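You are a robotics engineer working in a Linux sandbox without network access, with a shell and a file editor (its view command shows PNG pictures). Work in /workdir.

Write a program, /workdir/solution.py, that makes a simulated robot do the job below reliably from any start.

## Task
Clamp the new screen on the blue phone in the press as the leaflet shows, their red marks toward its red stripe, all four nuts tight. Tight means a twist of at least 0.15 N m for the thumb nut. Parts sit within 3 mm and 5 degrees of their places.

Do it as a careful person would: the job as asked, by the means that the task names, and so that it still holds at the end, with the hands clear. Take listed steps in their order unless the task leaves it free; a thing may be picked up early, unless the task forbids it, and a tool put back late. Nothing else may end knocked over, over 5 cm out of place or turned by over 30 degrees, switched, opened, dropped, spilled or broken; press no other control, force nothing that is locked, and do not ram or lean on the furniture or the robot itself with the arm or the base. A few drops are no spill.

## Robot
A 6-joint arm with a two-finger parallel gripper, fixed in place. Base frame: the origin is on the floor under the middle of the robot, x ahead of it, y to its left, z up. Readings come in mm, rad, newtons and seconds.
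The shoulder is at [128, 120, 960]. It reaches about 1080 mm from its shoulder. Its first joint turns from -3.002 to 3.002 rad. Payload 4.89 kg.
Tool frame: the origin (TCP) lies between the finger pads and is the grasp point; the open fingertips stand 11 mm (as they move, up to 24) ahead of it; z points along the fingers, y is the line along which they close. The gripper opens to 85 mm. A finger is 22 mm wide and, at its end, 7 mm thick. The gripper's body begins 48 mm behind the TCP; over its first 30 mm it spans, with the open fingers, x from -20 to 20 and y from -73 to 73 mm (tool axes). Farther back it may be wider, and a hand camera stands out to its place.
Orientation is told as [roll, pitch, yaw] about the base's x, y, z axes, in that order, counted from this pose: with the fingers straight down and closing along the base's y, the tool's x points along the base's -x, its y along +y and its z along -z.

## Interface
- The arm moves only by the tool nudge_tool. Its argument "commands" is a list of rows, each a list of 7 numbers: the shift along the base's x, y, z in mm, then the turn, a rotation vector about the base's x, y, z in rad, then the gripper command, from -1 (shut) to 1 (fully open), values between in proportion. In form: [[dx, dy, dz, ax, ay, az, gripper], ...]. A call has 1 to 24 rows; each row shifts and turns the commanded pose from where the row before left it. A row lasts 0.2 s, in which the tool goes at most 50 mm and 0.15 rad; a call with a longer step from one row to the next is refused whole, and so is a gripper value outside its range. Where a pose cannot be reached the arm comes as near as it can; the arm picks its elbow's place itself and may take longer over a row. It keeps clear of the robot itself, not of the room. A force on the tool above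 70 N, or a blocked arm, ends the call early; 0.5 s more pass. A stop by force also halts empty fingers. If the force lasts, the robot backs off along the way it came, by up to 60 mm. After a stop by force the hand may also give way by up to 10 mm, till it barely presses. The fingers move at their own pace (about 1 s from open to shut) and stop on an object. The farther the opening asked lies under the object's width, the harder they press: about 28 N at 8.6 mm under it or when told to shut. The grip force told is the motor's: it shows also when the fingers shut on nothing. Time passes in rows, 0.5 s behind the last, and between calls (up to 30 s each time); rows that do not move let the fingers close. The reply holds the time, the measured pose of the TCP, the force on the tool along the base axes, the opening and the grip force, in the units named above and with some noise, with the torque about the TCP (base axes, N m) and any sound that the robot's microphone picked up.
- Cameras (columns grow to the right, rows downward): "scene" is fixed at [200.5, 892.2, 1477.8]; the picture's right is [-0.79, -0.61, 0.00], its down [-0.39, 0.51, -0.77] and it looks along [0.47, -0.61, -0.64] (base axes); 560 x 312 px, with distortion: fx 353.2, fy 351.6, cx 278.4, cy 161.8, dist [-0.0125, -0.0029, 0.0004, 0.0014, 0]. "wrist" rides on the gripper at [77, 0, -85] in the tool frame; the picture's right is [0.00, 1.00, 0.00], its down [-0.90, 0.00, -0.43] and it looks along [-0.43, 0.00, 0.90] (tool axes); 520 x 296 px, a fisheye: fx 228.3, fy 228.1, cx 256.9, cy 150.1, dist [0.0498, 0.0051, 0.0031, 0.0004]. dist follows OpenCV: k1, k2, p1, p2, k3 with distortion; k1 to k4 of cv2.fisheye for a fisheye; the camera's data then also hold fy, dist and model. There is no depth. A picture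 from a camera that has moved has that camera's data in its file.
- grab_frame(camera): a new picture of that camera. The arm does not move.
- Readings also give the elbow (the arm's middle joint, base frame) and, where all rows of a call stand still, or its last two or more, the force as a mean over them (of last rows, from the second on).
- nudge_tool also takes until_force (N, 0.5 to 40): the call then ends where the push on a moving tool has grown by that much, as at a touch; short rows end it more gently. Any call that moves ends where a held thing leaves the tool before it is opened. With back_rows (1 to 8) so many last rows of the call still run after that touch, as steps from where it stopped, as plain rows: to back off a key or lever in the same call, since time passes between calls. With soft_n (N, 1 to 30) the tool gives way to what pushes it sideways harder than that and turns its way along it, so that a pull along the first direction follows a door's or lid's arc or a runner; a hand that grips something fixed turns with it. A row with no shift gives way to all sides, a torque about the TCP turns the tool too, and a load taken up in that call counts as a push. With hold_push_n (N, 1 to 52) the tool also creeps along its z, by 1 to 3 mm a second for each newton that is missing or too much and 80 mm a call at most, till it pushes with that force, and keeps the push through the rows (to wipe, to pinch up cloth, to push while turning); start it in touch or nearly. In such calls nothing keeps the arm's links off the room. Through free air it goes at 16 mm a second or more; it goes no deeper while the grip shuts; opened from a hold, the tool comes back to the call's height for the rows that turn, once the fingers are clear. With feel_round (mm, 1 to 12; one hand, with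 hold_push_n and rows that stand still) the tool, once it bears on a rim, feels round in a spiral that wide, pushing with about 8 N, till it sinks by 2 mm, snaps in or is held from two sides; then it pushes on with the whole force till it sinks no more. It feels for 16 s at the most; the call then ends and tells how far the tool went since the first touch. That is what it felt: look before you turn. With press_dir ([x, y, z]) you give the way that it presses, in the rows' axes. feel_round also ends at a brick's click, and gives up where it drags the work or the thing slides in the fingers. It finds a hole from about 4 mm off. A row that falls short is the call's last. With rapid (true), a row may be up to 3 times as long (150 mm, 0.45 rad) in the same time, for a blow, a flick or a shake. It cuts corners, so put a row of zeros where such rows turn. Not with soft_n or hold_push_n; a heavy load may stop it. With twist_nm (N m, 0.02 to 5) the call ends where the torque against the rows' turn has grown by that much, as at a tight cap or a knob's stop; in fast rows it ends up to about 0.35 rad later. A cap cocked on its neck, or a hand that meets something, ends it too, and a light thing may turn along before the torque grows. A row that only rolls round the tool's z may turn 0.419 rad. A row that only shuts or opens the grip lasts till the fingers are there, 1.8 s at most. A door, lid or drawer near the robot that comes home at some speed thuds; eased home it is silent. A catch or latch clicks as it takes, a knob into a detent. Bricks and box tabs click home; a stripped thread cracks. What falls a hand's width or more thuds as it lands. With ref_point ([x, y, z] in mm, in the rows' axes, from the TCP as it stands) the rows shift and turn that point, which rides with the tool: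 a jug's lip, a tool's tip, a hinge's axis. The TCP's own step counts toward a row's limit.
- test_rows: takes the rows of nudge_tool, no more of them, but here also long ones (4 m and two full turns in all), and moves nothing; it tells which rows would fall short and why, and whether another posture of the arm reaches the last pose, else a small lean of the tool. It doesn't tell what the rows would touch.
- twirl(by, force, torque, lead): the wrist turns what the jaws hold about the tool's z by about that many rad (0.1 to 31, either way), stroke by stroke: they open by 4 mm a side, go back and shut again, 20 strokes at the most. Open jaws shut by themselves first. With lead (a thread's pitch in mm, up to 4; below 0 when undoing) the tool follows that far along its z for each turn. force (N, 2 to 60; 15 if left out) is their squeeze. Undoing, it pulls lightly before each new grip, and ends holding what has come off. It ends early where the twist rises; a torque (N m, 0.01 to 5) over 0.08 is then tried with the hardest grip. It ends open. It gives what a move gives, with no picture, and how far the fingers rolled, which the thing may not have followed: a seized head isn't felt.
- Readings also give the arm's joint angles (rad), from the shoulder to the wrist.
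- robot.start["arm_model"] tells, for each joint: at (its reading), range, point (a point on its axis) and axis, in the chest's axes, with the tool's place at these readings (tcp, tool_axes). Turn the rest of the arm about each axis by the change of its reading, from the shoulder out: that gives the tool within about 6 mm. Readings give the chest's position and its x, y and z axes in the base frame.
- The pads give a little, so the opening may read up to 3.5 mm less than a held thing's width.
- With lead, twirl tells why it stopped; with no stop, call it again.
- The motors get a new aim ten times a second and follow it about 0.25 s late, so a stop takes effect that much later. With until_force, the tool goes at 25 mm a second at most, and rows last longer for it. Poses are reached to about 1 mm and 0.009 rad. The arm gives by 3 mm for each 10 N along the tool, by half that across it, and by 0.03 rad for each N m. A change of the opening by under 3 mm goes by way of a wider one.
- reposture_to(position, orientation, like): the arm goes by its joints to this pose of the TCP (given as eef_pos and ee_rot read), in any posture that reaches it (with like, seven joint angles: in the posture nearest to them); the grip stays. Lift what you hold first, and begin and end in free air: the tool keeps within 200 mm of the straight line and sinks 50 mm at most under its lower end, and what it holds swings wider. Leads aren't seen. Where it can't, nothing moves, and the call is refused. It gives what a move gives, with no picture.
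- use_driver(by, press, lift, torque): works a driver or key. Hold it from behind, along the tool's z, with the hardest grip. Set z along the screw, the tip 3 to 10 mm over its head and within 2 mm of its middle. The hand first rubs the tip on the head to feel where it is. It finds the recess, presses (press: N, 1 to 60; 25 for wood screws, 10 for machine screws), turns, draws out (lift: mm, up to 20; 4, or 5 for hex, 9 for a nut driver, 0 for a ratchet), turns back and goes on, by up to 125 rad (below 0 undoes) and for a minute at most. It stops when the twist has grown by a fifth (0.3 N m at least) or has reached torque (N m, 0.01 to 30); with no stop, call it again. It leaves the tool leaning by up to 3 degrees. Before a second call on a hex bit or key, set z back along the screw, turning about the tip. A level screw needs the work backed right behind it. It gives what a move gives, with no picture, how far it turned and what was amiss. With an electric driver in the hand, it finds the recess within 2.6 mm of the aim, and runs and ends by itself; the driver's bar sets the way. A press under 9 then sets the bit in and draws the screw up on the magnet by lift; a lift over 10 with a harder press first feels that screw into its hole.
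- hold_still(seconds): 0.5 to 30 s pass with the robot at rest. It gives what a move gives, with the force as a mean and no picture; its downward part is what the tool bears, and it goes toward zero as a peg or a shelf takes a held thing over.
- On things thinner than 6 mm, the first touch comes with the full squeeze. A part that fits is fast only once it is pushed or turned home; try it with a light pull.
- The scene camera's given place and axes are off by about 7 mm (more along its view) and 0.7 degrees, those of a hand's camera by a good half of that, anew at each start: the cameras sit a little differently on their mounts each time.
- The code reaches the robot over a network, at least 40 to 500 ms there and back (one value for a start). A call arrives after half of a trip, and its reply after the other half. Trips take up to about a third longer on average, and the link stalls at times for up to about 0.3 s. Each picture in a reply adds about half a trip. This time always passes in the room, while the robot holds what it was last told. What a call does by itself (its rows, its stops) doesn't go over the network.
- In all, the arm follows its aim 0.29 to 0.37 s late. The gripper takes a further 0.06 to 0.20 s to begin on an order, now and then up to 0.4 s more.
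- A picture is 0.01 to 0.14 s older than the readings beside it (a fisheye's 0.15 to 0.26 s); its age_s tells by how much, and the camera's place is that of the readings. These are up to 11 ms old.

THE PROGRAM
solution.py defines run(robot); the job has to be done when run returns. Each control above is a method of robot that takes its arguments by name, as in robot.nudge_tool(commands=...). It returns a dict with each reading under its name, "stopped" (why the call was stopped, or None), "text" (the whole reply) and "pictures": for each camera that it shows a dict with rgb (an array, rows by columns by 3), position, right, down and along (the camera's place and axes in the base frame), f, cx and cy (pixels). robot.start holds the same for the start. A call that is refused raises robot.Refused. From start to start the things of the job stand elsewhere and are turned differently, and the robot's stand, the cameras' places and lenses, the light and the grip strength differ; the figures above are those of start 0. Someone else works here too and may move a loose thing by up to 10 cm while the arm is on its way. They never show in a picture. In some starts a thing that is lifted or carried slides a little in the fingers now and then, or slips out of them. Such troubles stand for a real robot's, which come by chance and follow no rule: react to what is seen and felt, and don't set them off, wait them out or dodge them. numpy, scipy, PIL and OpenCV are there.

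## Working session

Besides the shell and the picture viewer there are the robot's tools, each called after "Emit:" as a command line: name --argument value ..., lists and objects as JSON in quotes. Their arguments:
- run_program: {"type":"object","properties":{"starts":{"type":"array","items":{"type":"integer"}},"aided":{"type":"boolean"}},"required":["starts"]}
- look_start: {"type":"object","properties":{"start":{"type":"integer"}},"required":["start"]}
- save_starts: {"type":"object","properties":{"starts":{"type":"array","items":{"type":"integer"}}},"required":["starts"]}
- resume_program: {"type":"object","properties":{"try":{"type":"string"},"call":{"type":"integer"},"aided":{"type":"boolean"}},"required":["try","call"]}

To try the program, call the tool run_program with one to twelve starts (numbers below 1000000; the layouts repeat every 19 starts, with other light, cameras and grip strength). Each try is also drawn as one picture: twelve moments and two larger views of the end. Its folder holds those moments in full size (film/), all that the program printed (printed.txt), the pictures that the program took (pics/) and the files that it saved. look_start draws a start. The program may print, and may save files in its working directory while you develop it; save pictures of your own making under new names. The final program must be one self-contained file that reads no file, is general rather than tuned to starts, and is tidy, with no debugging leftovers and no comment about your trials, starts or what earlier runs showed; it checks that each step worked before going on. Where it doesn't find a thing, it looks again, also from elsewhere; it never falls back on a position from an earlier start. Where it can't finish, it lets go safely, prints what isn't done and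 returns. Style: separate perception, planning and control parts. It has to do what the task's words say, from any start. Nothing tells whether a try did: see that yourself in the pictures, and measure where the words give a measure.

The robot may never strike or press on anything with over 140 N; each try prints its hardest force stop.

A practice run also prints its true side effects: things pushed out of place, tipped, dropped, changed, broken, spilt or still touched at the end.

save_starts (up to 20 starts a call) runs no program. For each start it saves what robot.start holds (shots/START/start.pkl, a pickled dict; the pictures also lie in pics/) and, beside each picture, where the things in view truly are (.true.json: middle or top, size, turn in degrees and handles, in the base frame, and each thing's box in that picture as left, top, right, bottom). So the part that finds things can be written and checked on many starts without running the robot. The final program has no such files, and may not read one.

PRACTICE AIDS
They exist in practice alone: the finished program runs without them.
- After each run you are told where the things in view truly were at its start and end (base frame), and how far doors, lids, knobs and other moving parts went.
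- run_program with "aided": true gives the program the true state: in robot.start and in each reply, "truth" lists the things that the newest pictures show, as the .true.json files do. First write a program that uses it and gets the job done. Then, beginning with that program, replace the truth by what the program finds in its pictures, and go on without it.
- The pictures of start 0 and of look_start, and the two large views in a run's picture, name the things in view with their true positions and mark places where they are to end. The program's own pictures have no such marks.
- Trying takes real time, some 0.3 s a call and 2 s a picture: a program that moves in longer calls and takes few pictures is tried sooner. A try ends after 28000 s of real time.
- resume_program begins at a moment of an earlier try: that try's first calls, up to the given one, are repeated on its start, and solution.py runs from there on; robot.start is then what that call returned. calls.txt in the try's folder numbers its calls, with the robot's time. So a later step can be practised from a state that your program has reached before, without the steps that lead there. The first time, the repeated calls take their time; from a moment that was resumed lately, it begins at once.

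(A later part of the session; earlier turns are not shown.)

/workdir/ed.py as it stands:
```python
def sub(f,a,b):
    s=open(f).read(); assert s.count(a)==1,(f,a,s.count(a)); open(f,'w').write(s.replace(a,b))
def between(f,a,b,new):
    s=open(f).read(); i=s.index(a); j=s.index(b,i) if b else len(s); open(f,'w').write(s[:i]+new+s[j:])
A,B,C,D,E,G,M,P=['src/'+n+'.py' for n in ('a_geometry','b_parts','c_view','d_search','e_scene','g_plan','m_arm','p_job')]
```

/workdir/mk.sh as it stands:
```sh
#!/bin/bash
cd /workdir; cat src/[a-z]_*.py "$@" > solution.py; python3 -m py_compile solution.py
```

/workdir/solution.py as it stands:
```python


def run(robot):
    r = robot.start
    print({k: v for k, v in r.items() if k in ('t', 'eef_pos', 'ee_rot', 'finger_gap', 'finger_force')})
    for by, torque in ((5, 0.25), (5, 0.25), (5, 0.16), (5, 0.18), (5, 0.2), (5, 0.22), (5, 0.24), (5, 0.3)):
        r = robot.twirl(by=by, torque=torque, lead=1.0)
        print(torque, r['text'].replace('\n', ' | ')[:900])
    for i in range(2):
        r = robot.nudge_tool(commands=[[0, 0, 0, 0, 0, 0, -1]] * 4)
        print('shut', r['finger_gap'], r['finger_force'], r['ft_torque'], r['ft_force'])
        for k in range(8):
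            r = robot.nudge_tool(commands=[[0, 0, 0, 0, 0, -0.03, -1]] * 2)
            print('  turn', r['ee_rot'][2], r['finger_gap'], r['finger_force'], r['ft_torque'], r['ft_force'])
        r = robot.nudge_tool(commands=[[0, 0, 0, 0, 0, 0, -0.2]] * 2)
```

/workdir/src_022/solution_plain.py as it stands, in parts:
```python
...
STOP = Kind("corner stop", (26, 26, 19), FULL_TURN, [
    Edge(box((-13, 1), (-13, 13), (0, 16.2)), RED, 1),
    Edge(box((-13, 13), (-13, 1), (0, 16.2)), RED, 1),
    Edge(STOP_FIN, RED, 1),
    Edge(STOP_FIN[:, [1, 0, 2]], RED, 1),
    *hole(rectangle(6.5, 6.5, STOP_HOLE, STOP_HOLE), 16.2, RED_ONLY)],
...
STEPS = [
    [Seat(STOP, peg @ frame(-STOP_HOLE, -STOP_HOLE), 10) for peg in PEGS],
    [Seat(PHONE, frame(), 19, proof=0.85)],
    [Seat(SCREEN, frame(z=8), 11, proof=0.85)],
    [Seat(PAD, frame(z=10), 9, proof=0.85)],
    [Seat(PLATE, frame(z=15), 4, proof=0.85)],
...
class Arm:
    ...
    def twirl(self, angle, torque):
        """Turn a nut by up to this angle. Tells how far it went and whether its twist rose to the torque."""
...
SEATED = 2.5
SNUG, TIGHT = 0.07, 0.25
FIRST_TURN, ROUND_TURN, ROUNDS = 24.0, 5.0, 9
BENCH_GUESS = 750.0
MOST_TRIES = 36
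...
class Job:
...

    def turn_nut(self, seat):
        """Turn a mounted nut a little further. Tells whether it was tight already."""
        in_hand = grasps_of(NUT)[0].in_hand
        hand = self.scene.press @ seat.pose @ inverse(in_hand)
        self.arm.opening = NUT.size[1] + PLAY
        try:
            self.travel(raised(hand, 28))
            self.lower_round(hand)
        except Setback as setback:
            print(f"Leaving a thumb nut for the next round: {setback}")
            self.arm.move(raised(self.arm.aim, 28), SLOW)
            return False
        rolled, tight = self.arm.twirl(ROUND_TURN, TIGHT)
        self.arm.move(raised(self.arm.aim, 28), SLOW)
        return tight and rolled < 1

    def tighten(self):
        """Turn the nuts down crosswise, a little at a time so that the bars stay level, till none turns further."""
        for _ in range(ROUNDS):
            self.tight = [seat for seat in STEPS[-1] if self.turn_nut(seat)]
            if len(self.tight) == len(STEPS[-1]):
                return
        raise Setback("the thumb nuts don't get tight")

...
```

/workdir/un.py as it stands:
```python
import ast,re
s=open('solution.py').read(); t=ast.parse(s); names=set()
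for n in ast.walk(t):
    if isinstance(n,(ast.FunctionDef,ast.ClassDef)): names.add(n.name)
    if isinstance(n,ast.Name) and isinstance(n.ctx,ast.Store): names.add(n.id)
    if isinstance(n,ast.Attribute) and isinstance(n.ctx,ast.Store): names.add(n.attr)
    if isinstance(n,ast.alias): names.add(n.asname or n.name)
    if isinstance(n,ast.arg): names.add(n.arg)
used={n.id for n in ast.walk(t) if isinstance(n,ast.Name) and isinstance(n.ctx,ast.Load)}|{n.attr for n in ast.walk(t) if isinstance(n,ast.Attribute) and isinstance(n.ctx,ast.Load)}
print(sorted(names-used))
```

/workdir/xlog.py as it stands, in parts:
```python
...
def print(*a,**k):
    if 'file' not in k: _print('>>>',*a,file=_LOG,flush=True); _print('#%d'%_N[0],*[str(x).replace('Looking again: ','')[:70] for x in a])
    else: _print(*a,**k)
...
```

Emit:
resume_program --try "023_start127" --call 897 --aided true

```text
start 127: the program ran to its end; ended at 2669 s after 28 calls; force stops 0; side effects: none; picture: runs/024_start127/film.png
truly, at the start (base frame, mm): blue phone middle [662.0, 428.0, 756.0], turned -86.0 degrees; new screen middle [656.0, 520.0, 753.0], turned -86.0 degrees; yellow rubber pad middle [816.0, 438.0, 754.0], turned -86.0 degrees; pressure plate middle [809.0, 530.0, 756.0], turned -86.0 degrees; clamp bar middle [828.0, 152.0, 744.0], turned -87.0 degrees; clamp bar middle [884.0, 151.0, 744.0], turned -88.0 degrees; corner stop middle [696.0, 197.0, 749.0], turned -103.0 degrees; nylon washer middle [776.0, 203.0, 754.0], turned -89.0 degrees; corner stop middle [713.0, 114.0, 749.0], turned -90.0 degrees; nylon washer middle [777.0, 157.0, 754.0], turned -89.0 degrees; corner stop middle [649.0, 271.0, 749.0], turned -22.0 degrees; nylon washer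 middle [778.0, 111.0, 754.0], turned -89.0 degrees; corner stop middle [653.0, 97.0, 749.0], turned 12.0 degrees; nylon washer middle [778.0, 65.0, 754.0], turned -89.0 degrees; thumb nut middle [612.0, 197.0, 748.0], turned -107.0 degrees; thumb nut middle [944.0, 57.0, 748.0], turned 168.0 degrees
truly, at the end (base frame, mm): blue phone middle [768.0, 306.0, 755.0], turned -90.0 degrees; new screen middle [767.0, 305.0, 761.0], turned -90.0 degrees; yellow rubber pad middle [767.0, 305.0, 764.0], turned -90.0 degrees; pressure plate middle [767.0, 306.0, 771.0], turned -90.0 degrees; clamp bar middle [738.0, 305.0, 779.0], turned -91.0 degrees; clamp bar middle [797.0, 305.0, 779.0], turned -90.0 degrees; corner stop middle [834.0, 336.0, 761.0], turned 177.0 degrees; corner stop middle [701.0, 336.0, 762.0], turned -91.0 degrees; nylon washer middle [797.0, 257.0, 786.0], turned -91.0 degrees; corner stop middle [701.0, 275.0, 761.0], turned 1.0 degrees; corner stop middle [834.0, 275.0, 761.0], turned 90.0 degrees; thumb nut middle [738.0, 257.0, 796.0], turned -131.0 degrees; thumb nut middle [738.0, 353.0, 796.0], turned 114.0 degrees; thumb nut middle [798.0, 353.0, 796.0], turned -83.0 degrees; thumb nut middle [798.0, 257.0, 796.0], turned 45.0 degrees; press parts mat middle [736.0, 479.0, 746.0], turned -86.0 degrees
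okes: 2 | stopped: the twist at the wrist rose to the torque asked for
0.22 t: 2576.4 | eef_pos: [737.6, 352.3, 815.7] | ee_rot: [0.01, 0.002, -1.674] | ft_force: [0.1, 0.1, 0.7] | mean force: [-0.09, -0.02, 0.17] | ft_torque: [0.02, -0.02, -0.03] | finger_gap: 39.3 | finger_force: 0.0 | joint angles: [0.304, 0.815, 0.0, 1.276, 2.101, 1.574, 1.977] | elbow: [353.1, 95.7, 1252.2] | chest position: [0.1, -0.1, 960.0] | chest axes: [[1.0, 0.0, 0.0], [0.0, 1.0, 0.0], [0.0, 0.0, 1.0]] | fingers rolled: 4.992 | strokes: 4
0.24 t: 2613.0 | eef_pos: [737.5, 353.2, 815.3] | ee_rot: [-0.005, -0.01, -0.478] | ft_force: [-0.1, 0.4, -0.2] | mean force: [0.27, 0.04, 0.04] | ft_torque: [-0.01, 0.03, -0.02] | finger_gap: 39.3 | finger_force: 0.1 | joint angles: [0.307, 0.82, 0.0, 1.267, 2.091, 1.581, 0.787] | elbow: [355.6, 102.1, 1250.6] | chest position: [0.1, -0.1, 960.0] | chest axes: [[1.0, 0.0, 0.0], [0.0, 1.0, 0.0], [0.0, 0.0, 1.0]] | fingers rolled: 4.992 | strokes: 4
0.3 t: 2645.3 | eef_pos: [738.4, 352.1, 814.9] | ee_rot: [0.009, -0.007, -1.279] | ft_force: [0.2, -0.2, 0.7] | mean force: [-0.22, 0.02, 0.16] | ft_torque: [0.0, -0.01, -0.01] | finger_gap: 39.0 | finger_force: 0.0 | joint angles: [0.304, 0.819, 0.0, 1.271, 2.098, 1.578, 1.585] | elbow: [355.3, 98.2, 1250.7] | chest position: [0.1, -0.1, 960.0] | chest axes: [[1.0, 0.0, 0.0], [0.0, 1.0, 0.0], [0.0, 0.0, 1.0]] | fingers rolled: 4.992 | strokes: 5
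shut 25.6 19.6 [0.04, -0.02, -0.07] [-2.4, -0.9, 1.4]
  turn -1.335 25.2 19.3 [-0.02, -0.01, 0.09] [-0.7, 0.5, 0.5]
  turn -1.391 25.2 19.7 [0.0, 0.08, 0.21] [-3.7, -3.5, 0.3]
  turn -1.447 25.5 19.8 [-0.06, 0.1, 0.21] [-4.5, -1.5, 0.2]
  turn -1.512 25.5 20.2 [0.01, 0.03, 0.18] [-5.2, -2.3, 0.1]
  turn -1.574 26.0 19.6 [-0.06, 0.08, 0.11] [-5.0, -1.5, 1.2]
  turn -1.632 26.0 19.8 [0.03, -0.01, 0.15] [-2.8, 1.0, -0.1]
  turn -1.69 26.0 19.8 [0.0, 0.06, 0.12] [-3.6, -0.8, 0.8]
  turn -1.756 26.0 19.6 [0.0, 0.04, 0.06] [-2.4, 0.8, 0.6]
shut 25.9 19.6 [0.0, 0.03, -0.03] [-4.3, -1.9, 0.0]
  turn -1.815 25.6 20.0 [0.03, 0.08, 0.05] [-3.2, 0.6, 2.3]
  turn -1.873 25.1 20.1 [-0.03, 0.12, 0.03] [-4.0, -0.4, 1.9]
  turn -1.93 25.1 20.0 [-0.03, -0.03, 0.19] [-2.9, 0.3, 1.2]
  turn -1.99 25.2 20.3 [0.08, 0.18, 0.21] [-2.8, -0.3, 1.0]
  turn -2.052 25.2 20.5 [0.0, 0.01, 0.19] [-2.6, -0.2, 0.6]
  turn -2.114 26.1 20.3 [0.02, 0.04, 0.18] [-2.5, 0.5, -1.2]
  turn -2.171 26.1 20.3 [0.0, 0.01, 0.1] [-3.2, 1.6, 0.4]
  turn -2.234 26.1 19.5 [0.07, 0.05, 0.11] [-2.2, 1.6, 0.3]
```

```bash
cd /workdir && cp src_022/solution_plain.py solution.py && head -9 runs/024_start127/printed.txt | sed -E 's/\| (eef_pos|ee_rot|ft_force|mean force|joint angles|elbow|chest position|chest axes)[^|]*//g'; echo; for d in runs/0{17,18,19,20,21}_*; do [ -f $d/log.txt ] && python3 - $d <<'E'
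import re,sys,numpy as np
s=open(sys.argv[1]+'/log.txt').read()
f=[float(b) for a,b in re.findall(r'gap ([\d.]+) ([\d.]+)',s) if 22<float(a)<27 and float(b)>8]
tw=re.findall(r"twirl0 \{'by': ([\d.]+), 'torque': 0.25.*?(STOP [^{]*)? \{'fingers rolled': ([-\d.]+)",s)
if f and tw: print(sys.argv[1],'grip %.1f'%np.median(f),' '.join('%.1f%s'%(float(r),'*' if 'rose' in st else '!' if st else '') for b,st,r in tw))
E
done; grep -h "strokes slip" runs/0*/log.txt | cut -c1-400
```

```text
{'t': 2445.2, 'eef_pos': [737.9, 354.0, 817.1], 'ee_rot': [0.002, 0.003, 0.004], 'finger_gap': 34.3, 'finger_force': 0.1}
0.25 t: 2478.9 | ft_torque: [0.02, 0.02, 0.02] | finger_gap: 39.3 | finger_force: 0.0 | fingers rolled: 4.992 | strokes: 5
0.25 t: 2510.7 | ft_torque: [-0.02, -0.04, -0.02] | finger_gap: 39.1 | finger_force: 0.0 | fingers rolled: 4.992 | strokes: 4
0.16 t: 2523.2 | ft_torque: [0.01, -0.01, -0.01] | finger_gap: 39.3 | finger_force: 0.1 | fingers rolled: 0.017 | strokes: 2 | stopped: the twist at the wrist rose to the torque asked for
0.18 t: 2535.1 | ft_torque: [0.0, -0.03, -0.04] | finger_gap: 38.0 | finger_force: 0.0 | fingers rolled: 0.0 | strokes: 2 | stopped: the twist at the wrist rose to the torque asked for
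0.2 t: 2547.4 | ft_torque: [-0.02, 0.0, -0.02] | finger_gap: 38.0 | finger_force: 0.0 | fingers rolled: 0.017 | strokes: 2 | stopped: the twist at the wrist rose to the torque asked for
0.22 t: 2576.4 | ft_torque: [0.02, -0.02, -0.03] | finger_gap: 39.3 | finger_force: 0.0 | fingers rolled: 4.992 | strokes: 4
0.24 t: 2613.0 | ft_torque: [-0.01, 0.03, -0.02] | finger_gap: 39.3 | finger_force: 0.1 | fingers rolled: 4.992 | strokes: 4
0.3 t: 2645.3 | ft_torque: [0.0, -0.01, -0.01] | finger_gap: 39.0 | finger_force: 0.0 | fingers rolled: 4.992 | strokes: 5

runs/017_start61 grip 41.8 5.0 5.0 5.0 5.0 2.5* 2.6* 2.6* 1.7* 0.1* 0.1* 0.1* 0.0*
runs/017_start62 grip 32.8 5.0 5.0 5.0 5.0 2.1* 2.3* 2.3* 2.5* 0.5* 0.0* 0.3* 0.0*
runs/017_start63 grip 27.8 5.0 5.0 5.0 5.0 2.3* 2.3* 2.6* 2.3* 0.2* 0.0* 0.0* 0.0*
runs/017_start64 grip 23.8 5.0 5.0 5.0 5.0 2.3* 2.5* 2.5* 2.3* 0.1* 0.0* 0.2* 0.0*
runs/017_start65 grip 21.8 5.0 5.0 5.0 5.0 2.5* 2.5* 3.3* 2.3* 0.3* 0.1* 0.5* 0.0*
runs/017_start67 grip 22.8 5.0 5.0 5.0 5.0 2.3* 2.5* 2.8* 2.3* 0.0* 0.5* 0.0* 0.0*
runs/017_start68 grip 33.8 5.0 5.0 5.0 5.0 2.5* 2.5* 2.5* 2.3* 0.0* 0.2* 0.2* 0.0*
runs/017_start69 grip 35.9 5.0 5.0 5.0 5.0 2.3* 2.5* 2.5* 2.3* 0.0* 0.2* 0.0* 0.0*
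runs/017_start70 grip 29.8 5.0 5.0 5.0 5.0 3.9* 2.8* 3.6* 2.3* 1.1* 0.5* 0.1* 0.5* 0.0* 0.1* 0.0* 0.0*
runs/017_start71 grip 39.7 5.0 5.0 5.0 5.0 2.9* 2.5* 2.8* 2.8* 0.0* 0.1* 0.3* 0.1*
runs/017_start72 grip 29.8 5.0 5.0 5.0 5.0 2.3* 2.3* 2.3* 2.8* 0.0* 0.0* 0.3* 0.0*
runs/020_start85 grip 27.9 5.0 5.0 5.0 5.0 2.3* 2.3* 2.3* 2.3* 0.1* 0.0* 0.1* 0.0*
runs/020_start86 grip 41.8 5.0 5.0 5.0 5.0 2.8* 2.5* 2.5* 2.5* 0.0* 0.3* 0.0* 0.0*
runs/020_start87 grip 20.9 5.0 5.0 5.0 5.0 2.3* 2.5* 2.5* 1.6! 0.2* 0.3* 0.3* 0.3*
runs/020_start88 grip 37.9 5.0 5.0 5.0 5.0 2.3* 2.5* 2.5* 2.6* 0.3* 0.0* 0.0* 0.0*
runs/020_start89 grip 41.7 5.0 5.0 5.0 5.0 2.3* 2.5* 2.5* 2.3* 0.0* 0.1* 0.0* 0.0*
runs/020_start90 grip 39.8 5.0 5.0 5.0 5.0 2.5* 2.5* 2.5* 2.3* 0.0* 0.0* 0.0* 0.0*
runs/020_start91 grip 41.7 5.0 5.0 5.0 5.0 2.3* 2.3* 2.3* 2.1* 0.0* 0.0* 0.0* 0.0*
runs/020_start92 grip 24.8 5.0 5.0 5.0 5.0 2.3* 2.5* 2.8* 2.3* 0.0* 0.5* 0.0* 0.0*
runs/020_start93 grip 27.8 5.0 5.0 5.0 5.0 2.5* 2.6* 2.6* 2.8* 0.5* 0.1* 0.1* 0.3*
runs/020_start94 grip 22.9 5.0 5.0 5.0 5.0 2.6* 2.5* 3.6* 2.3* 0.5* 0.3* 0.0* 0.0*
runs/020_start95 grip 33.8 5.0 5.0 5.0 5.0 2.3* 2.3* 2.6* 2.3* 0.0* 0.3* 0.0* 0.0*
runs/020_start96 grip 24.9 5.0 5.0 5.0 5.0 2.3* 2.5* 2.5* 2.3* 0.2* 0.2* 0.0* 0.0*
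   #613 twirl0 {'by': 5.0, 'torque': 0.25, 'lead': np.float64(1.0)} t 1344.9 [737.8, 352.7, 816.5] [  -0.11    0.   -109.49] F [-0.08, -0.03, 0.03] [0.01, 0.03, 0.02] gap 39.0 0.1 STOP it turns too hard, or the strokes slip, at about 0.20 N m {'fingers rolled': 1.571, 'strokes': 3}
```

```bash
cd /workdir && python3 - <<'E'
from ed import *
sub(P,"""SNUG, TIGHT = 0.07, 0.25
FIRST_TURN, ROUND_TURN, ROUNDS = 24.0, 5.0, 9
""","""FIRST_TURN, ROUND_TURN = 24.0, 5.0
SNUG, TIGHT = 0.07, 0.15
# By how much the nuts are twisted beyond tight, round by round. It eases off because a weak grip slips on them.
TWIST_MARGINS = (0.1, 0.1, 0.1, 0.05, 0.03, 0.03, 0.02, 0.01, 0.01)
""")
sub(P,'''    def turn_nut(self, seat):
        """Turn a mounted nut a little further. Tells whether it was tight already."""''','''    def turn_nut(self, seat, torque):
        """Turn a mounted nut a little further. Tells whether it withstood the torque already."""''')
sub(P,"self.arm.twirl(ROUND_TURN, TIGHT)","self.arm.twirl(ROUND_TURN, torque)")
sub(P,"""        for _ in range(ROUNDS):
            self.tight = [seat for seat in STEPS[-1] if self.turn_nut(seat)]""","""        for margin in TWIST_MARGINS:
            self.tight = [seat for seat in STEPS[-1] if self.turn_nut(seat, TIGHT + margin)]""")
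E
./mk.sh && python3 un.py; awk 'length>120' solution.py | wc -l; diff src_022/solution_plain.py solution.py; rm -rf src_025; cp -r src src_025; cp solution.py src_025/solution_plain.py
```

```text
['_', '__init__', 'run']
0
1603,1604c1603,1606
< SNUG, TIGHT = 0.07, 0.25
< FIRST_TURN, ROUND_TURN, ROUNDS = 24.0, 5.0, 9
---
> FIRST_TURN, ROUND_TURN = 24.0, 5.0
> SNUG, TIGHT = 0.07, 0.15
> # By how much the nuts are twisted beyond tight, round by round. It eases off because a weak grip slips on them.
> TWIST_MARGINS = (0.1, 0.1, 0.1, 0.05, 0.03, 0.03, 0.02, 0.01, 0.01)
1889,1890c1891,1892
<     def turn_nut(self, seat):
<         """Turn a mounted nut a little further. Tells whether it was tight already."""
---
>     def turn_nut(self, seat, torque):
>         """Turn a mounted nut a little further. Tells whether it withstood the torque already."""
1901c1903
<         rolled, tight = self.arm.twirl(ROUND_TURN, TIGHT)
---
>         rolled, tight = self.arm.twirl(ROUND_TURN, torque)
1907,1908c1909,1910
<         for _ in range(ROUNDS):
<             self.tight = [seat for seat in STEPS[-1] if self.turn_nut(seat)]
---
>         for margin in TWIST_MARGINS:
>             self.tight = [seat for seat in STEPS[-1] if self.turn_nut(seat, TIGHT + margin)]
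```

View /workdir/runs/023_start131/film.png

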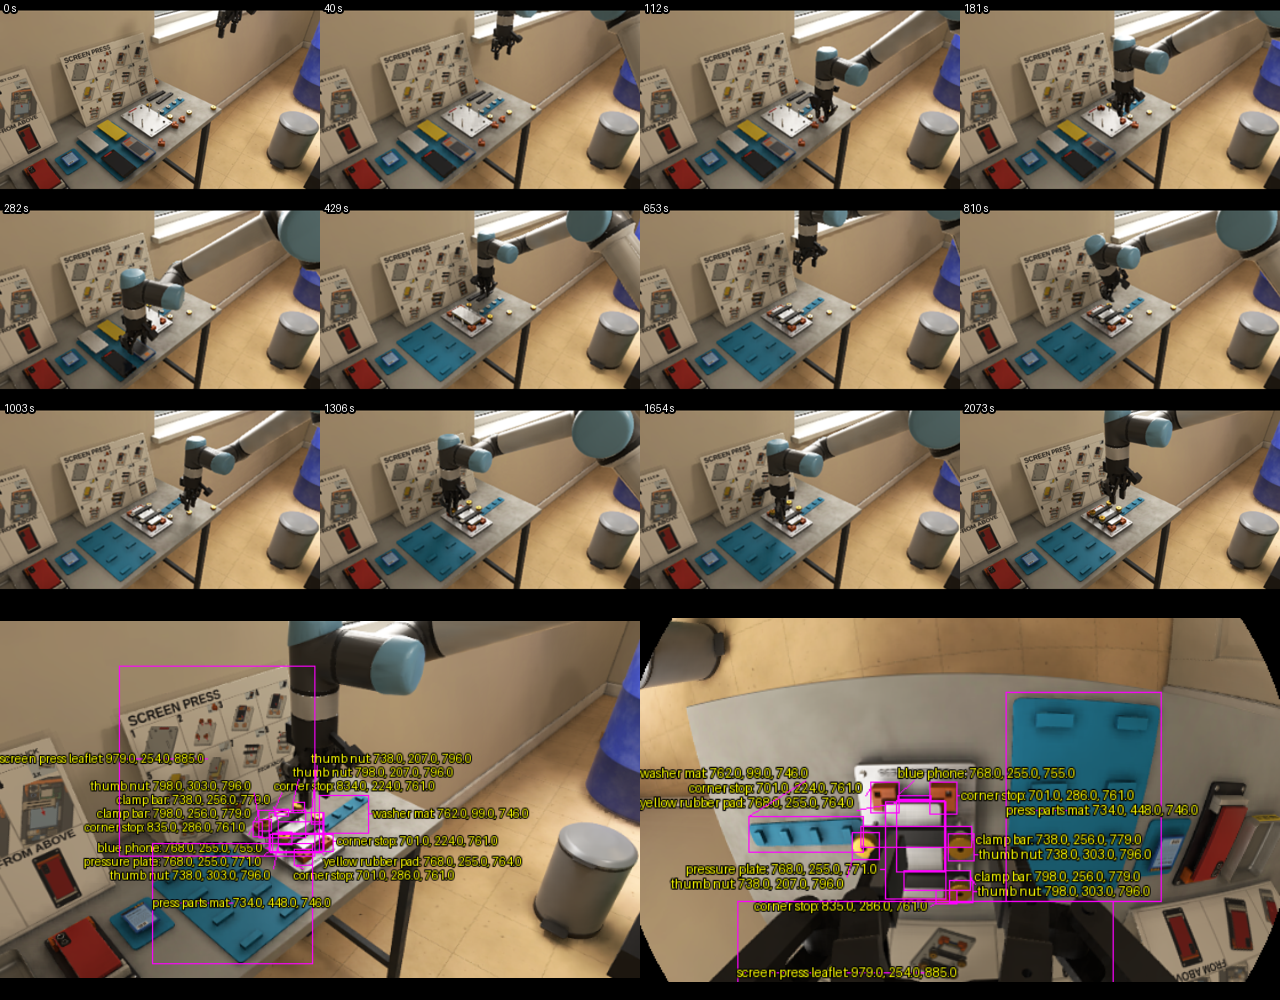

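Emit:
run_program --starts '[127,133,134,135,136,137,138,139,140,141,142,143]' --aided false

```text
start 127: the program ran to its end; ended at 1756 s after 809 calls; force stops 0; side effects: none; picture: runs/025_start127/film.png
truly, at the start (base frame, mm): blue phone middle [662.0, 428.0, 756.0], turned -86.0 degrees; new screen middle [656.0, 520.0, 753.0], turned -86.0 degrees; yellow rubber pad middle [816.0, 438.0, 754.0], turned -86.0 degrees; pressure plate middle [809.0, 530.0, 756.0], turned -86.0 degrees; clamp bar middle [828.0, 152.0, 744.0], turned -87.0 degrees; clamp bar middle [884.0, 151.0, 744.0], turned -88.0 degrees; corner stop middle [696.0, 197.0, 749.0], turned -103.0 degrees; nylon washer middle [776.0, 203.0, 754.0], turned -89.0 degrees; corner stop middle [713.0, 114.0, 749.0], turned -90.0 degrees; nylon washer middle [777.0, 157.0, 754.0], turned -89.0 degrees; corner stop middle [649.0, 271.0, 749.0], turned -22.0 degrees; nylon washer middle [778.0, 111.0, 754.0], turned -89.0 degrees; corner stop middle [653.0, 97.0, 749.0], turned 12.0 degrees; nylon washer middle [778.0, 65.0, 754.0], turned -89.0 degrees; thumb nut middle [612.0, 197.0, 748.0], turned -107.0 degrees; thumb nut middle [944.0, 57.0, 748.0], turned 168.0 degrees
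truly, at the end (base frame, mm): blue phone middle [768.0, 306.0, 755.0], turned -90.0 degrees; new screen middle [768.0, 305.0, 761.0], turned -90.0 degrees; yellow rubber pad middle [768.0, 306.0, 764.0], turned -90.0 degrees; pressure plate middle [768.0, 306.0, 771.0], turned -90.0 degrees; clamp bar middle [738.0, 305.0, 779.0], turned -90.0 degrees; clamp bar middle [798.0, 305.0, 779.0], turned -90.0 degrees; corner stop middle [835.0, 336.0, 761.0], turned 179.0 degrees; corner stop middle [701.0, 336.0, 761.0], turned -90.0 degrees; corner stop middle [701.0, 275.0, 761.0], turned 1.0 degrees; corner stop middle [835.0, 275.0, 761.0], turned 89.0 degrees; thumb nut middle [738.0, 257.0, 796.0], turned -121.0 degrees; thumb nut middle [738.0, 353.0, 796.0], turned 122.0 degrees; thumb nut middle [798.0, 353.0, 796.0], turned -79.0 degrees; thumb nut middle [798.0, 257.0, 796.0], turned 56.0 degrees; press parts mat middle [736.0, 479.0, 746.0], turned -86.0 degrees; washer mat middle [777.0, 134.0, 746.0], turned -89.0 degrees
Looking again: the blue phone isn't in the fingers
Looking again: a stray blue phone has been set down
The screen is clamped and all four nuts are tight.

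start 133: the program ran to its end; ended at 1491 s after 640 calls; force stops 0; side effects: none; picture: runs/025_start133/film.png
truly, at the start (base frame, mm): blue phone middle [630.0, 542.0, 756.0], turned -91.0 degrees; new screen middle [633.0, 634.0, 753.0], turned -91.0 degrees; yellow rubber pad middle [784.0, 538.0, 754.0], turned -91.0 degrees; pressure plate middle [786.0, 630.0, 756.0], turned -91.0 degrees; clamp bar middle [784.0, 217.0, 744.0], turned -97.0 degrees; clamp bar middle [831.0, 245.0, 744.0], turned -93.0 degrees; corner stop middle [571.0, 460.0, 749.0], turned 6.0 degrees; nylon washer middle [723.0, 296.0, 754.0], turned -90.0 degrees; corner stop middle [878.0, 147.0, 749.0], turned 0.0 degrees; nylon washer middle [723.0, 250.0, 754.0], turned -90.0 degrees; corner stop middle [660.0, 221.0, 749.0], turned 105.0 degrees; nylon washer middle [723.0, 204.0, 754.0], turned -90.0 degrees; corner stop middle [600.0, 141.0, 749.0], turned -10.0 degrees; nylon washer middle [723.0, 158.0, 754.0], turned -90.0 degrees; thumb nut middle [603.0, 282.0, 748.0], turned -27.0 degrees; thumb nut middle [595.0, 375.0, 748.0], turned -81.0 degrees
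truly, at the end (base frame, mm): blue phone middle [718.0, 405.0, 755.0], turned -90.0 degrees; yellow rubber pad middle [717.0, 405.0, 764.0], turned -90.0 degrees; pressure plate middle [718.0, 405.0, 771.0], turned -90.0 degrees; clamp bar middle [688.0, 404.0, 779.0], turned 90.0 degrees; clamp bar middle [748.0, 404.0, 779.0], turned 90.0 degrees; corner stop middle [651.0, 436.0, 761.0], turned -90.0 degrees; corner stop middle [785.0, 436.0, 761.0], turned -180.0 degrees; corner stop middle [651.0, 374.0, 761.0], turned 0.0 degrees; thumb nut middle [688.0, 357.0, 796.0], turned -28.0 degrees; thumb nut middle [688.0, 453.0, 796.0], turned -83.0 degrees; thumb nut middle [748.0, 453.0, 796.0], turned 154.0 degrees; press parts mat middle [708.0, 586.0, 746.0], turned -91.0 degrees; washer mat middle [723.0, 227.0, 746.0], turned -90.0 degrees; screen press leaflet middle [932.0, 405.0, 885.0], turned -90.0 degrees; fresh battery middle [743.0, 750.0, 754.0], turned -90.0 degrees; battery mat middle [743.0, 750.0, 746.0], turned -90.0 degrees
The screen is clamped and all four nuts are tight.

start 134: the program ran to its end; ended at 1648 s after 634 calls; force stops 0; side effects: none; picture: runs/025_start134/film.png
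truly, at the start (base frame, mm): blue phone middle [684.0, 487.0, 756.0], turned -89.0 degrees; new screen middle [683.0, 579.0, 753.0], turned -89.0 degrees; yellow rubber pad middle [838.0, 488.0, 754.0], turned -89.0 degrees; pressure plate middle [837.0, 580.0, 756.0], turned -89.0 degrees; clamp bar middle [883.0, 94.0, 744.0], turned 1.0 degrees; clamp bar middle [882.0, 185.0, 744.0], turned -91.0 degrees; corner stop middle [604.0, 317.0, 749.0], turned -123.0 degrees; nylon washer middle [764.0, 248.0, 754.0], turned -90.0 degrees; corner stop middle [684.0, 225.0, 749.0], turned 152.0 degrees; nylon washer middle [764.0, 202.0, 754.0], turned -90.0 degrees; corner stop middle [821.0, 143.0, 749.0], turned 3.0 degrees; nylon washer middle [765.0, 156.0, 754.0], turned -90.0 degrees; corner stop middle [681.0, 174.0, 749.0], turned 122.0 degrees; nylon washer middle [765.0, 110.0, 754.0], turned -90.0 degrees; thumb nut middle [697.0, 275.0, 748.0], turned -109.0 degrees; thumb nut middle [621.0, 393.0, 748.0], turned -141.0 degrees
truly, at the end (base frame, mm): blue phone middle [768.0, 355.0, 755.0], turned -90.0 degrees; new screen middle [768.0, 355.0, 761.0], turned -90.0 degrees; yellow rubber pad middle [768.0, 355.0, 764.0], turned -89.0 degrees; pressure plate middle [767.0, 355.0, 771.0], turned -90.0 degrees; clamp bar middle [798.0, 354.0, 779.0], turned 90.0 degrees; clamp bar middle [738.0, 355.0, 779.0], turned -91.0 degrees; corner stop middle [701.0, 385.0, 762.0], turned -91.0 degrees; corner stop middle [835.0, 324.0, 761.0], turned 90.0 degrees; corner stop middle [701.0, 324.0, 761.0], turned 0.0 degrees; corner stop middle [835.0, 386.0, 761.0], turned 179.0 degrees; thumb nut middle [798.0, 307.0, 796.0], turned -49.0 degrees; thumb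 nut middle [798.0, 403.0, 796.0], turned -145.0 degrees; thumb nut middle [738.0, 307.0, 796.0], turned -89.0 degrees; thumb nut middle [738.0, 403.0, 796.0], turned 160.0 degrees; press parts mat middle [760.0, 534.0, 746.0], turned -89.0 degrees; washer mat middle [764.0, 179.0, 746.0], turned -90.0 degrees
The screen is clamped and all four nuts are tight.

start 135: the program ran to its end; ended at 1502 s after 635 calls; force stops 0; side effects: none; picture: runs/025_start135/film.png
truly, at the start (base frame, mm): blue phone middle [674.0, 482.0, 756.0], turned -85.0 degrees; new screen middle [666.0, 574.0, 753.0], turned -85.0 degrees; yellow rubber pad middle [828.0, 497.0, 754.0], turned -85.0 degrees; pressure plate middle [819.0, 588.0, 756.0], turned -85.0 degrees; clamp bar middle [841.0, 172.0, 744.0], turned -88.0 degrees; clamp bar middle [885.0, 179.0, 744.0], turned -88.0 degrees; corner stop middle [631.0, 204.0, 749.0], turned 60.0 degrees; nylon washer middle [772.0, 235.0, 754.0], turned -90.0 degrees; corner stop middle [635.0, 383.0, 749.0], turned -174.0 degrees; nylon washer middle [772.0, 189.0, 754.0], turned -90.0 degrees; corner stop middle [655.0, 99.0, 749.0], turned -138.0 degrees; nylon washer middle [772.0, 143.0, 754.0], turned -90.0 degrees; corner stop middle [945.0, 90.0, 749.0], turned 21.0 degrees; nylon washer middle [772.0, 97.0, 754.0], turned -90.0 degrees; thumb nut middle [619.0, 281.0, 748.0], turned 73.0 degrees; thumb nut middle [689.0, 275.0, 748.0], turned -109.0 degrees
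truly, at the end (base frame, mm): blue phone middle [768.0, 354.0, 755.0], turned -90.0 degrees; yellow rubber pad middle [768.0, 355.0, 764.0], turned -90.0 degrees; pressure plate middle [768.0, 354.0, 771.0], turned -90.0 degrees; clamp bar middle [738.0, 355.0, 779.0], turned -89.0 degrees; clamp bar middle [798.0, 356.0, 779.0], turned -90.0 degrees; corner stop middle [835.0, 324.0, 761.0], turned 90.0 degrees; corner stop middle [835.0, 385.0, 761.0], turned -179.0 degrees; corner stop middle [701.0, 385.0, 761.0], turned -90.0 degrees; corner stop middle [701.0, 324.0, 761.0], turned -1.0 degrees; thumb nut middle [798.0, 307.0, 796.0], turned 64.0 degrees; thumb nut middle [738.0, 403.0, 795.0], turned -51.0 degrees; thumb nut middle [798.0, 403.0, 796.0], turned 128.0 degrees; thumb nut middle [738.0, 307.0, 796.0], turned 124.0 degrees; press parts mat middle [747.0, 535.0, 746.0], turned -85.0 degrees; washer mat middle [772.0, 166.0, 746.0], turned -90.0 degrees; screen press leaflet middle [982.0, 355.0, 885.0], turned -90.0 degrees
The screen is clamped and all four nuts are tight.

start 136: the program ran to its end; ended at 1563 s after 655 calls; force stops 0; side effects: none; picture: runs/025_start136/film.png
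truly, at the start (base frame, mm): blue phone middle [616.0, 503.0, 756.0], turned -92.0 degrees; new screen middle [619.0, 595.0, 753.0], turned -92.0 degrees; yellow rubber pad middle [770.0, 498.0, 754.0], turned -92.0 degrees; pressure plate middle [773.0, 590.0, 756.0], turned -92.0 degrees; clamp bar middle [772.0, 166.0, 744.0], turned -86.0 degrees; clamp bar middle [832.0, 202.0, 744.0], turned -88.0 degrees; corner stop middle [565.0, 351.0, 749.0], turned 162.0 degrees; nylon washer middle [723.0, 246.0, 754.0], turned -90.0 degrees; corner stop middle [608.0, 161.0, 749.0], turned -43.0 degrees; nylon washer middle [723.0, 200.0, 754.0], turned -90.0 degrees; corner stop middle [568.0, 267.0, 749.0], turned -106.0 degrees; nylon washer middle [723.0, 154.0, 754.0], turned -90.0 degrees; corner stop middle [560.0, 88.0, 749.0], turned 80.0 degrees; nylon washer middle [723.0, 108.0, 754.0], turned -90.0 degrees; thumb nut middle [641.0, 88.0, 748.0], turned -102.0 degrees; thumb nut middle [641.0, 218.0, 748.0], turned -127.0 degrees
truly, at the end (base frame, mm): blue phone middle [718.0, 355.0, 755.0], turned -90.0 degrees; yellow rubber pad middle [717.0, 355.0, 764.0], turned -89.0 degrees; pressure plate middle [718.0, 355.0, 771.0], turned -90.0 degrees; clamp bar middle [688.0, 356.0, 779.0], turned -90.0 degrees; clamp bar middle [747.0, 355.0, 779.0], turned -90.0 degrees; corner stop middle [785.0, 386.0, 761.0], turned -180.0 degrees; corner stop middle [651.0, 324.0, 762.0], turned -1.0 degrees; corner stop middle [651.0, 386.0, 761.0], turned -91.0 degrees; corner stop middle [785.0, 324.0, 761.0], turned 90.0 degrees; thumb nut middle [748.0, 307.0, 795.0], turned -142.0 degrees; thumb nut middle [688.0, 307.0, 796.0], turned -152.0 degrees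; thumb nut middle [688.0, 403.0, 796.0], turned 14.0 degrees; thumb nut middle [748.0, 403.0, 796.0], turned -88.0 degrees; press parts mat middle [694.0, 547.0, 746.0], turned -92.0 degrees; washer mat middle [723.0, 177.0, 746.0], turned -90.0 degrees; screen press leaflet middle [932.0, 355.0, 885.0], turned -90.0 degrees
The screen is clamped and all four nuts are tight.

start 137: the program ran to its end; ended at 1798 s after 734 calls; force stops 0; side effects: none; picture: runs/025_start137/film.png
truly, at the start (base frame, mm): blue phone middle [676.0, 399.0, 756.0], turned -91.0 degrees; new screen middle [678.0, 491.0, 753.0], turned -91.0 degrees; yellow rubber pad middle [830.0, 396.0, 754.0], turned -91.0 degrees; pressure plate middle [831.0, 488.0, 756.0], turned -91.0 degrees; clamp bar middle [863.0, 118.0, 744.0], turned -117.0 degrees; clamp bar middle [924.0, -2.0, 744.0], turned -25.0 degrees; corner stop middle [716.0, 15.0, 749.0], turned -15.0 degrees; nylon washer middle [783.0, 161.0, 754.0], turned -96.0 degrees; corner stop middle [642.0, 254.0, 749.0], turned -137.0 degrees; nylon washer middle [778.0, 115.0, 754.0], turned -96.0 degrees; corner stop middle [648.0, 32.0, 749.0], turned -96.0 degrees; nylon washer middle [773.0, 70.0, 754.0], turned -96.0 degrees; corner stop middle [633.0, 138.0, 749.0], turned -155.0 degrees; nylon washer middle [768.0, 24.0, 754.0], turned -96.0 degrees; thumb nut middle [701.0, 143.0, 748.0], turned 164.0 degrees; thumb nut middle [710.0, 87.0, 748.0], turned -3.0 degrees
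truly, at the end (base frame, mm): blue phone middle [768.0, 254.0, 755.0], turned -90.0 degrees; new screen middle [769.0, 255.0, 761.0], turned -90.0 degrees; yellow rubber pad middle [769.0, 254.0, 764.0], turned -90.0 degrees; pressure plate middle [769.0, 254.0, 771.0], turned -90.0 degrees; clamp bar middle [798.0, 256.0, 779.0], turned 90.0 degrees; clamp bar middle [738.0, 254.0, 779.0], turned -90.0 degrees; corner stop middle [835.0, 224.0, 762.0], turned 90.0 degrees; corner stop middle [702.0, 286.0, 761.0], turned -90.0 degrees; corner stop middle [702.0, 224.0, 762.0], turned -2.0 degrees; corner stop middle [835.0, 285.0, 761.0], turned -178.0 degrees; thumb nut middle [738.0, 207.0, 796.0], turned 152.0 degrees; thumb nut middle [798.0, 207.0, 796.0], turned -27.0 degrees; thumb nut middle [738.0, 303.0, 796.0], turned -109.0 degrees; thumb nut middle [798.0, 303.0, 796.0], turned 154.0 degrees; press parts mat middle [754.0, 444.0, 746.0], turned -91.0 degrees; washer mat middle [775.0, 93.0, 746.0], turned -96.0 degrees
Looking again: the corner stop isn't where it was
The screen is clamped and all four nuts are tight.

start 138: the program ran to its end; ended at 1711 s after 676 calls; force stops 0; side effects: none; picture: runs/025_start138/film.png
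truly, at the start (base frame, mm): blue phone middle [579.0, 562.0, 756.0], turned -90.0 degrees; new screen middle [579.0, 654.0, 753.0], turned -90.0 degrees; yellow rubber pad middle [733.0, 564.0, 754.0], turned -90.0 degrees; pressure plate middle [733.0, 656.0, 756.0], turned -90.0 degrees; clamp bar middle [737.0, 284.0, 744.0], turned -84.0 degrees; clamp bar middle [782.0, 285.0, 744.0], turned -91.0 degrees; corner stop middle [873.0, 192.0, 749.0], turned 2.0 degrees; nylon washer middle [678.0, 327.0, 754.0], turned -93.0 degrees; corner stop middle [516.0, 194.0, 749.0], turned 172.0 degrees; nylon washer middle [676.0, 281.0, 754.0], turned -93.0 degrees; corner stop middle [544.0, 478.0, 749.0], turned -163.0 degrees; nylon washer middle [673.0, 235.0, 754.0], turned -93.0 degrees; corner stop middle [534.0, 312.0, 749.0], turned -15.0 degrees; nylon washer middle [671.0, 189.0, 754.0], turned -93.0 degrees; thumb nut middle [608.0, 322.0, 748.0], turned -109.0 degrees; thumb nut middle [552.0, 389.0, 748.0], turned 175.0 degrees
truly, at the end (base frame, mm): blue phone middle [668.0, 454.0, 755.0], turned -90.0 degrees; yellow rubber pad middle [667.0, 456.0, 764.0], turned -90.0 degrees; pressure plate middle [668.0, 454.0, 771.0], turned -90.0 degrees; clamp bar middle [698.0, 455.0, 779.0], turned -90.0 degrees; clamp bar middle [638.0, 456.0, 779.0], turned 90.0 degrees; corner stop middle [601.0, 486.0, 762.0], turned -91.0 degrees; corner stop middle [735.0, 424.0, 761.0], turned 90.0 degrees; corner stop middle [735.0, 486.0, 761.0], turned 179.0 degrees; corner stop middle [601.0, 424.0, 762.0], turned 0.0 degrees; thumb nut middle [698.0, 407.0, 796.0], turned -121.0 degrees; thumb nut middle [638.0, 503.0, 796.0], turned 128.0 degrees;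 thumb nut middle [638.0, 407.0, 796.0], turned -178.0 degrees; thumb nut middle [698.0, 503.0, 796.0], turned -117.0 degrees; press parts mat middle [656.0, 609.0, 746.0], turned -90.0 degrees; washer mat middle [675.0, 258.0, 746.0], turned -93.0 degrees; screen press leaflet middle [882.0, 455.0, 885.0], turned -90.0 degrees
The screen is clamped and all four nuts are tight.

start 139: the program ran to its end; ended at 1555 s after 678 calls; force stops 0; side effects: none; picture: runs/025_start139/film.png
truly, at the start (base frame, mm): blue phone middle [685.0, 544.0, 756.0], turned -90.0 degrees; new screen middle [685.0, 636.0, 753.0], turned -90.0 degrees; yellow rubber pad middle [839.0, 544.0, 754.0], turned -90.0 degrees; pressure plate middle [839.0, 636.0, 756.0], turned -90.0 degrees; clamp bar middle [838.0, 204.0, 744.0], turned -91.0 degrees; clamp bar middle [882.0, 235.0, 744.0], turned -91.0 degrees; corner stop middle [624.0, 293.0, 749.0], turned 92.0 degrees; nylon washer middle [762.0, 292.0, 754.0], turned -87.0 degrees; corner stop middle [612.0, 199.0, 749.0], turned -84.0 degrees; nylon washer middle [765.0, 246.0, 754.0], turned -87.0 degrees; corner stop middle [624.0, 355.0, 749.0], turned 0.0 degrees; nylon washer middle [767.0, 200.0, 754.0], turned -87.0 degrees; corner stop middle [694.0, 156.0, 749.0], turned -176.0 degrees; nylon washer middle [770.0, 154.0, 754.0], turned -87.0 degrees; thumb nut middle [593.0, 463.0, 748.0], turned -170.0 degrees; thumb nut middle [875.0, 325.0, 748.0], turned -127.0 degrees
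truly, at the end (base frame, mm): blue phone middle [768.0, 405.0, 755.0], turned -90.0 degrees; yellow rubber pad middle [768.0, 406.0, 764.0], turned -90.0 degrees; pressure plate middle [768.0, 406.0, 771.0], turned -90.0 degrees; clamp bar middle [738.0, 405.0, 779.0], turned -90.0 degrees; clamp bar middle [798.0, 406.0, 779.0], turned -90.0 degrees; corner stop middle [834.0, 375.0, 761.0], turned 90.0 degrees; corner stop middle [702.0, 436.0, 761.0], turned -88.0 degrees; corner stop middle [701.0, 375.0, 761.0], turned 0.0 degrees; corner stop middle [835.0, 436.0, 762.0], turned 179.0 degrees; thumb nut middle [798.0, 453.0, 796.0], turned -178.0 degrees; thumb nut middle [738.0, 453.0, 796.0], turned -108.0 degrees; thumb nut middle [738.0, 357.0, 796.0], turned 1.0 degrees; thumb nut middle [798.0, 357.0, 796.0], turned 96.0 degrees; press parts mat middle [762.0, 590.0, 746.0], turned -90.0 degrees; washer mat middle [766.0, 223.0, 746.0], turned -87.0 degrees; screen press leaflet middle [982.0, 405.0, 885.0], turned -90.0 degrees
The screen is clamped and all four nuts are tight.

start 140: the program ran to its end; ended at 1430 s after 655 calls; force stops 0; side effects: none; picture: runs/025_start140/film.png
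truly, at the start (base frame, mm): blue phone middle [574.0, 419.0, 756.0], turned -84.0 degrees; new screen middle [565.0, 511.0, 753.0], turned -84.0 degrees; yellow rubber pad middle [728.0, 434.0, 754.0], turned -84.0 degrees; pressure plate middle [719.0, 526.0, 756.0], turned -84.0 degrees; clamp bar middle [726.0, 88.0, 744.0], turned -86.0 degrees; clamp bar middle [782.0, 135.0, 744.0], turned -91.0 degrees; corner stop middle [815.0, 38.0, 749.0], turned 133.0 degrees; nylon washer middle [673.0, 196.0, 754.0], turned -90.0 degrees; corner stop middle [725.0, 211.0, 749.0], turned -34.0 degrees; nylon washer middle [673.0, 150.0, 754.0], turned -90.0 degrees; corner stop middle [534.0, 66.0, 749.0], turned 20.0 degrees; nylon washer middle [673.0, 104.0, 754.0], turned -90.0 degrees; corner stop middle [576.0, 115.0, 749.0], turned -87.0 degrees; nylon washer middle [673.0, 58.0, 754.0], turned -90.0 degrees; thumb nut middle [626.0, 177.0, 748.0], turned -91.0 degrees; thumb nut middle [583.0, 71.0, 748.0], turned 86.0 degrees
truly, at the end (base frame, mm): blue phone middle [668.0, 304.0, 755.0], turned -90.0 degrees; yellow rubber pad middle [667.0, 305.0, 764.0], turned -90.0 degrees; pressure plate middle [668.0, 305.0, 771.0], turned -90.0 degrees; clamp bar middle [638.0, 305.0, 779.0], turned -90.0 degrees; clamp bar middle [698.0, 306.0, 779.0], turned 90.0 degrees; corner stop middle [735.0, 274.0, 761.0], turned 91.0 degrees; corner stop middle [601.0, 335.0, 761.0], turned -90.0 degrees; corner stop middle [601.0, 274.0, 761.0], turned 0.0 degrees; corner stop middle [734.0, 335.0, 761.0], turned -180.0 degrees; thumb nut middle [638.0, 257.0, 796.0], turned -107.0 degrees; thumb nut middle [698.0, 353.0, 796.0], turned 59.0 degrees; thumb nut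 middle [638.0, 353.0, 796.0], turned -54.0 degrees; thumb nut middle [698.0, 257.0, 796.0], turned -123.0 degrees; press parts mat middle [646.0, 473.0, 746.0], turned -84.0 degrees; washer mat middle [673.0, 127.0, 746.0], turned -90.0 degrees; screen press leaflet middle [882.0, 305.0, 885.0], turned -90.0 degrees
The screen is clamped and all four nuts are tight.

start 141: the program ran to its end; ended at 1576 s after 710 calls; force stops 0; side effects: none; picture: runs/025_start141/film.png
truly, at the start (base frame, mm): blue phone middle [735.0, 444.0, 756.0], turned -90.0 degrees; new screen middle [735.0, 536.0, 753.0], turned -90.0 degrees; yellow rubber pad middle [889.0, 444.0, 754.0], turned -90.0 degrees; pressure plate middle [889.0, 536.0, 756.0], turned -90.0 degrees; clamp bar middle [887.0, 136.0, 744.0], turned -96.0 degrees; clamp bar middle [932.0, 156.0, 744.0], turned -88.0 degrees; corner stop middle [729.0, 219.0, 749.0], turned 98.0 degrees; nylon washer middle [827.0, 216.0, 754.0], turned -100.0 degrees; corner stop middle [681.0, 30.0, 749.0], turned -164.0 degrees; nylon washer middle [818.0, 171.0, 754.0], turned -100.0 degrees; corner stop middle [680.0, 230.0, 749.0], turned 63.0 degrees; nylon washer middle [810.0, 126.0, 754.0], turned -100.0 degrees; corner stop middle [712.0, 105.0, 749.0], turned -47.0 degrees; nylon washer middle [802.0, 80.0, 754.0], turned -100.0 degrees; thumb nut middle [931.0, 358.0, 748.0], turned -165.0 degrees; thumb nut middle [681.0, 328.0, 748.0], turned -59.0 degrees
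truly, at the end (base frame, mm): blue phone middle [818.0, 305.0, 755.0], turned -90.0 degrees; yellow rubber pad middle [818.0, 305.0, 764.0], turned -90.0 degrees; pressure plate middle [818.0, 305.0, 771.0], turned -90.0 degrees; clamp bar middle [789.0, 305.0, 779.0], turned 90.0 degrees; clamp bar middle [849.0, 305.0, 779.0], turned -90.0 degrees; corner stop middle [751.0, 274.0, 761.0], turned 0.0 degrees; corner stop middle [885.0, 336.0, 761.0], turned -179.0 degrees; corner stop middle [884.0, 274.0, 762.0], turned 91.0 degrees; corner stop middle [751.0, 335.0, 761.0], turned -92.0 degrees; thumb nut middle [788.0, 353.0, 795.0], turned 158.0 degrees; thumb nut middle [788.0, 257.0, 796.0], turned -61.0 degrees; thumb nut middle [848.0, 257.0, 796.0], turned -145.0 degrees; thumb nut middle [848.0, 353.0, 795.0], turned 132.0 degrees; press parts mat middle [812.0, 490.0, 746.0], turned -90.0 degrees; washer mat middle [814.0, 148.0, 746.0], turned -100.0 degrees; screen press leaflet middle [1032.0, 305.0, 885.0], turned -90.0 degrees
Looking again: the fingers came down on something
The screen is clamped and all four nuts are tight.

start 142: the program ran to its end; ended at 1638 s after 619 calls; force stops 0; side effects: none; picture: runs/025_start142/film.png
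truly, at the start (base frame, mm): blue phone middle [659.0, 542.0, 756.0], turned -97.0 degrees; new screen middle [670.0, 634.0, 753.0], turned -97.0 degrees; yellow rubber pad middle [812.0, 524.0, 754.0], turned -97.0 degrees; pressure plate middle [823.0, 615.0, 756.0], turned -97.0 degrees; clamp bar middle [834.0, 257.0, 744.0], turned -86.0 degrees; clamp bar middle [882.0, 244.0, 744.0], turned -89.0 degrees; corner stop middle [693.0, 258.0, 749.0], turned 5.0 degrees; nylon washer middle [759.0, 272.0, 754.0], turned -83.0 degrees; corner stop middle [597.0, 198.0, 749.0], turned -69.0 degrees; nylon washer middle [765.0, 226.0, 754.0], turned -83.0 degrees; corner stop middle [854.0, 141.0, 749.0], turned 165.0 degrees; nylon washer middle [770.0, 181.0, 754.0], turned -83.0 degrees; corner stop middle [633.0, 252.0, 749.0], turned -149.0 degrees; nylon washer middle [775.0, 135.0, 754.0], turned -83.0 degrees; thumb nut middle [679.0, 120.0, 748.0], turned -116.0 degrees; thumb nut middle [677.0, 319.0, 748.0], turned 63.0 degrees
truly, at the end (base frame, mm): blue phone middle [767.0, 405.0, 755.0], turned -90.0 degrees; yellow rubber pad middle [768.0, 405.0, 764.0], turned -90.0 degrees; pressure plate middle [767.0, 405.0, 771.0], turned -89.0 degrees; clamp bar middle [738.0, 405.0, 779.0], turned -90.0 degrees; clamp bar middle [797.0, 405.0, 779.0], turned -90.0 degrees; corner stop middle [701.0, 374.0, 762.0], turned 0.0 degrees; corner stop middle [701.0, 435.0, 761.0], turned -92.0 degrees; corner stop middle [835.0, 374.0, 761.0], turned 90.0 degrees; corner stop middle [834.0, 436.0, 761.0], turned 179.0 degrees; thumb nut middle [738.0, 357.0, 796.0], turned -126.0 degrees; thumb nut middle [738.0, 453.0, 796.0], turned -49.0 degrees;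 thumb nut middle [798.0, 357.0, 796.0], turned -79.0 degrees; thumb nut middle [798.0, 453.0, 796.0], turned 101.0 degrees; press parts mat middle [741.0, 579.0, 746.0], turned -97.0 degrees; screen press leaflet middle [982.0, 405.0, 885.0], turned -90.0 degrees; washer mat middle [767.0, 203.0, 746.0], turned -83.0 degrees
The screen is clamped and all four nuts are tight.

start 143: the program ran to its end; ended at 1454 s after 610 calls; force stops 0; side effects: none; picture: runs/025_start143/film.png
truly, at the start (base frame, mm): blue phone middle [611.0, 451.0, 756.0], turned -91.0 degrees; new screen middle [612.0, 543.0, 753.0], turned -91.0 degrees; yellow rubber pad middle [765.0, 449.0, 754.0], turned -91.0 degrees; pressure plate middle [766.0, 541.0, 756.0], turned -91.0 degrees; clamp bar middle [779.0, 83.0, 744.0], turned -81.0 degrees; clamp bar middle [833.0, 128.0, 744.0], turned -83.0 degrees; corner stop middle [646.0, 179.0, 749.0], turned 155.0 degrees; nylon washer middle [709.0, 201.0, 754.0], turned -84.0 degrees; corner stop middle [579.0, 91.0, 749.0], turned -110.0 degrees; nylon washer middle [714.0, 155.0, 754.0], turned -84.0 degrees; corner stop middle [652.0, 49.0, 749.0], turned -94.0 degrees; nylon washer middle [719.0, 109.0, 754.0], turned -84.0 degrees; corner stop middle [776.0, 226.0, 749.0], turned 20.0 degrees; nylon washer middle [724.0, 63.0, 754.0], turned -84.0 degrees; thumb nut middle [582.0, 329.0, 748.0], turned -30.0 degrees; thumb nut middle [641.0, 102.0, 748.0], turned 37.0 degrees
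truly, at the end (base frame, mm): blue phone middle [718.0, 304.0, 755.0], turned -90.0 degrees; yellow rubber pad middle [717.0, 304.0, 764.0], turned -90.0 degrees; pressure plate middle [718.0, 305.0, 771.0], turned -90.0 degrees; clamp bar middle [688.0, 305.0, 779.0], turned -90.0 degrees; clamp bar middle [748.0, 306.0, 779.0], turned -90.0 degrees; corner stop middle [785.0, 335.0, 761.0], turned -179.0 degrees; corner stop middle [651.0, 274.0, 761.0], turned 0.0 degrees; corner stop middle [651.0, 335.0, 761.0], turned -90.0 degrees; corner stop middle [785.0, 274.0, 761.0], turned 91.0 degrees; thumb nut middle [748.0, 353.0, 796.0], turned -55.0 degrees; thumb nut middle [688.0, 353.0, 795.0], turned 19.0 degrees; thumb nut middle [688.0, 257.0, 796.0], turned -92.0 degrees; thumb nut middle [748.0, 257.0, 796.0], turned 85.0 degrees; press parts mat middle [688.0, 496.0, 746.0], turned -91.0 degrees; washer mat middle [716.0, 132.0, 746.0], turned -84.0 degrees; screen press leaflet middle [932.0, 305.0, 885.0], turned -90.0 degrees
The screen is clamped and all four nuts are tight.
```

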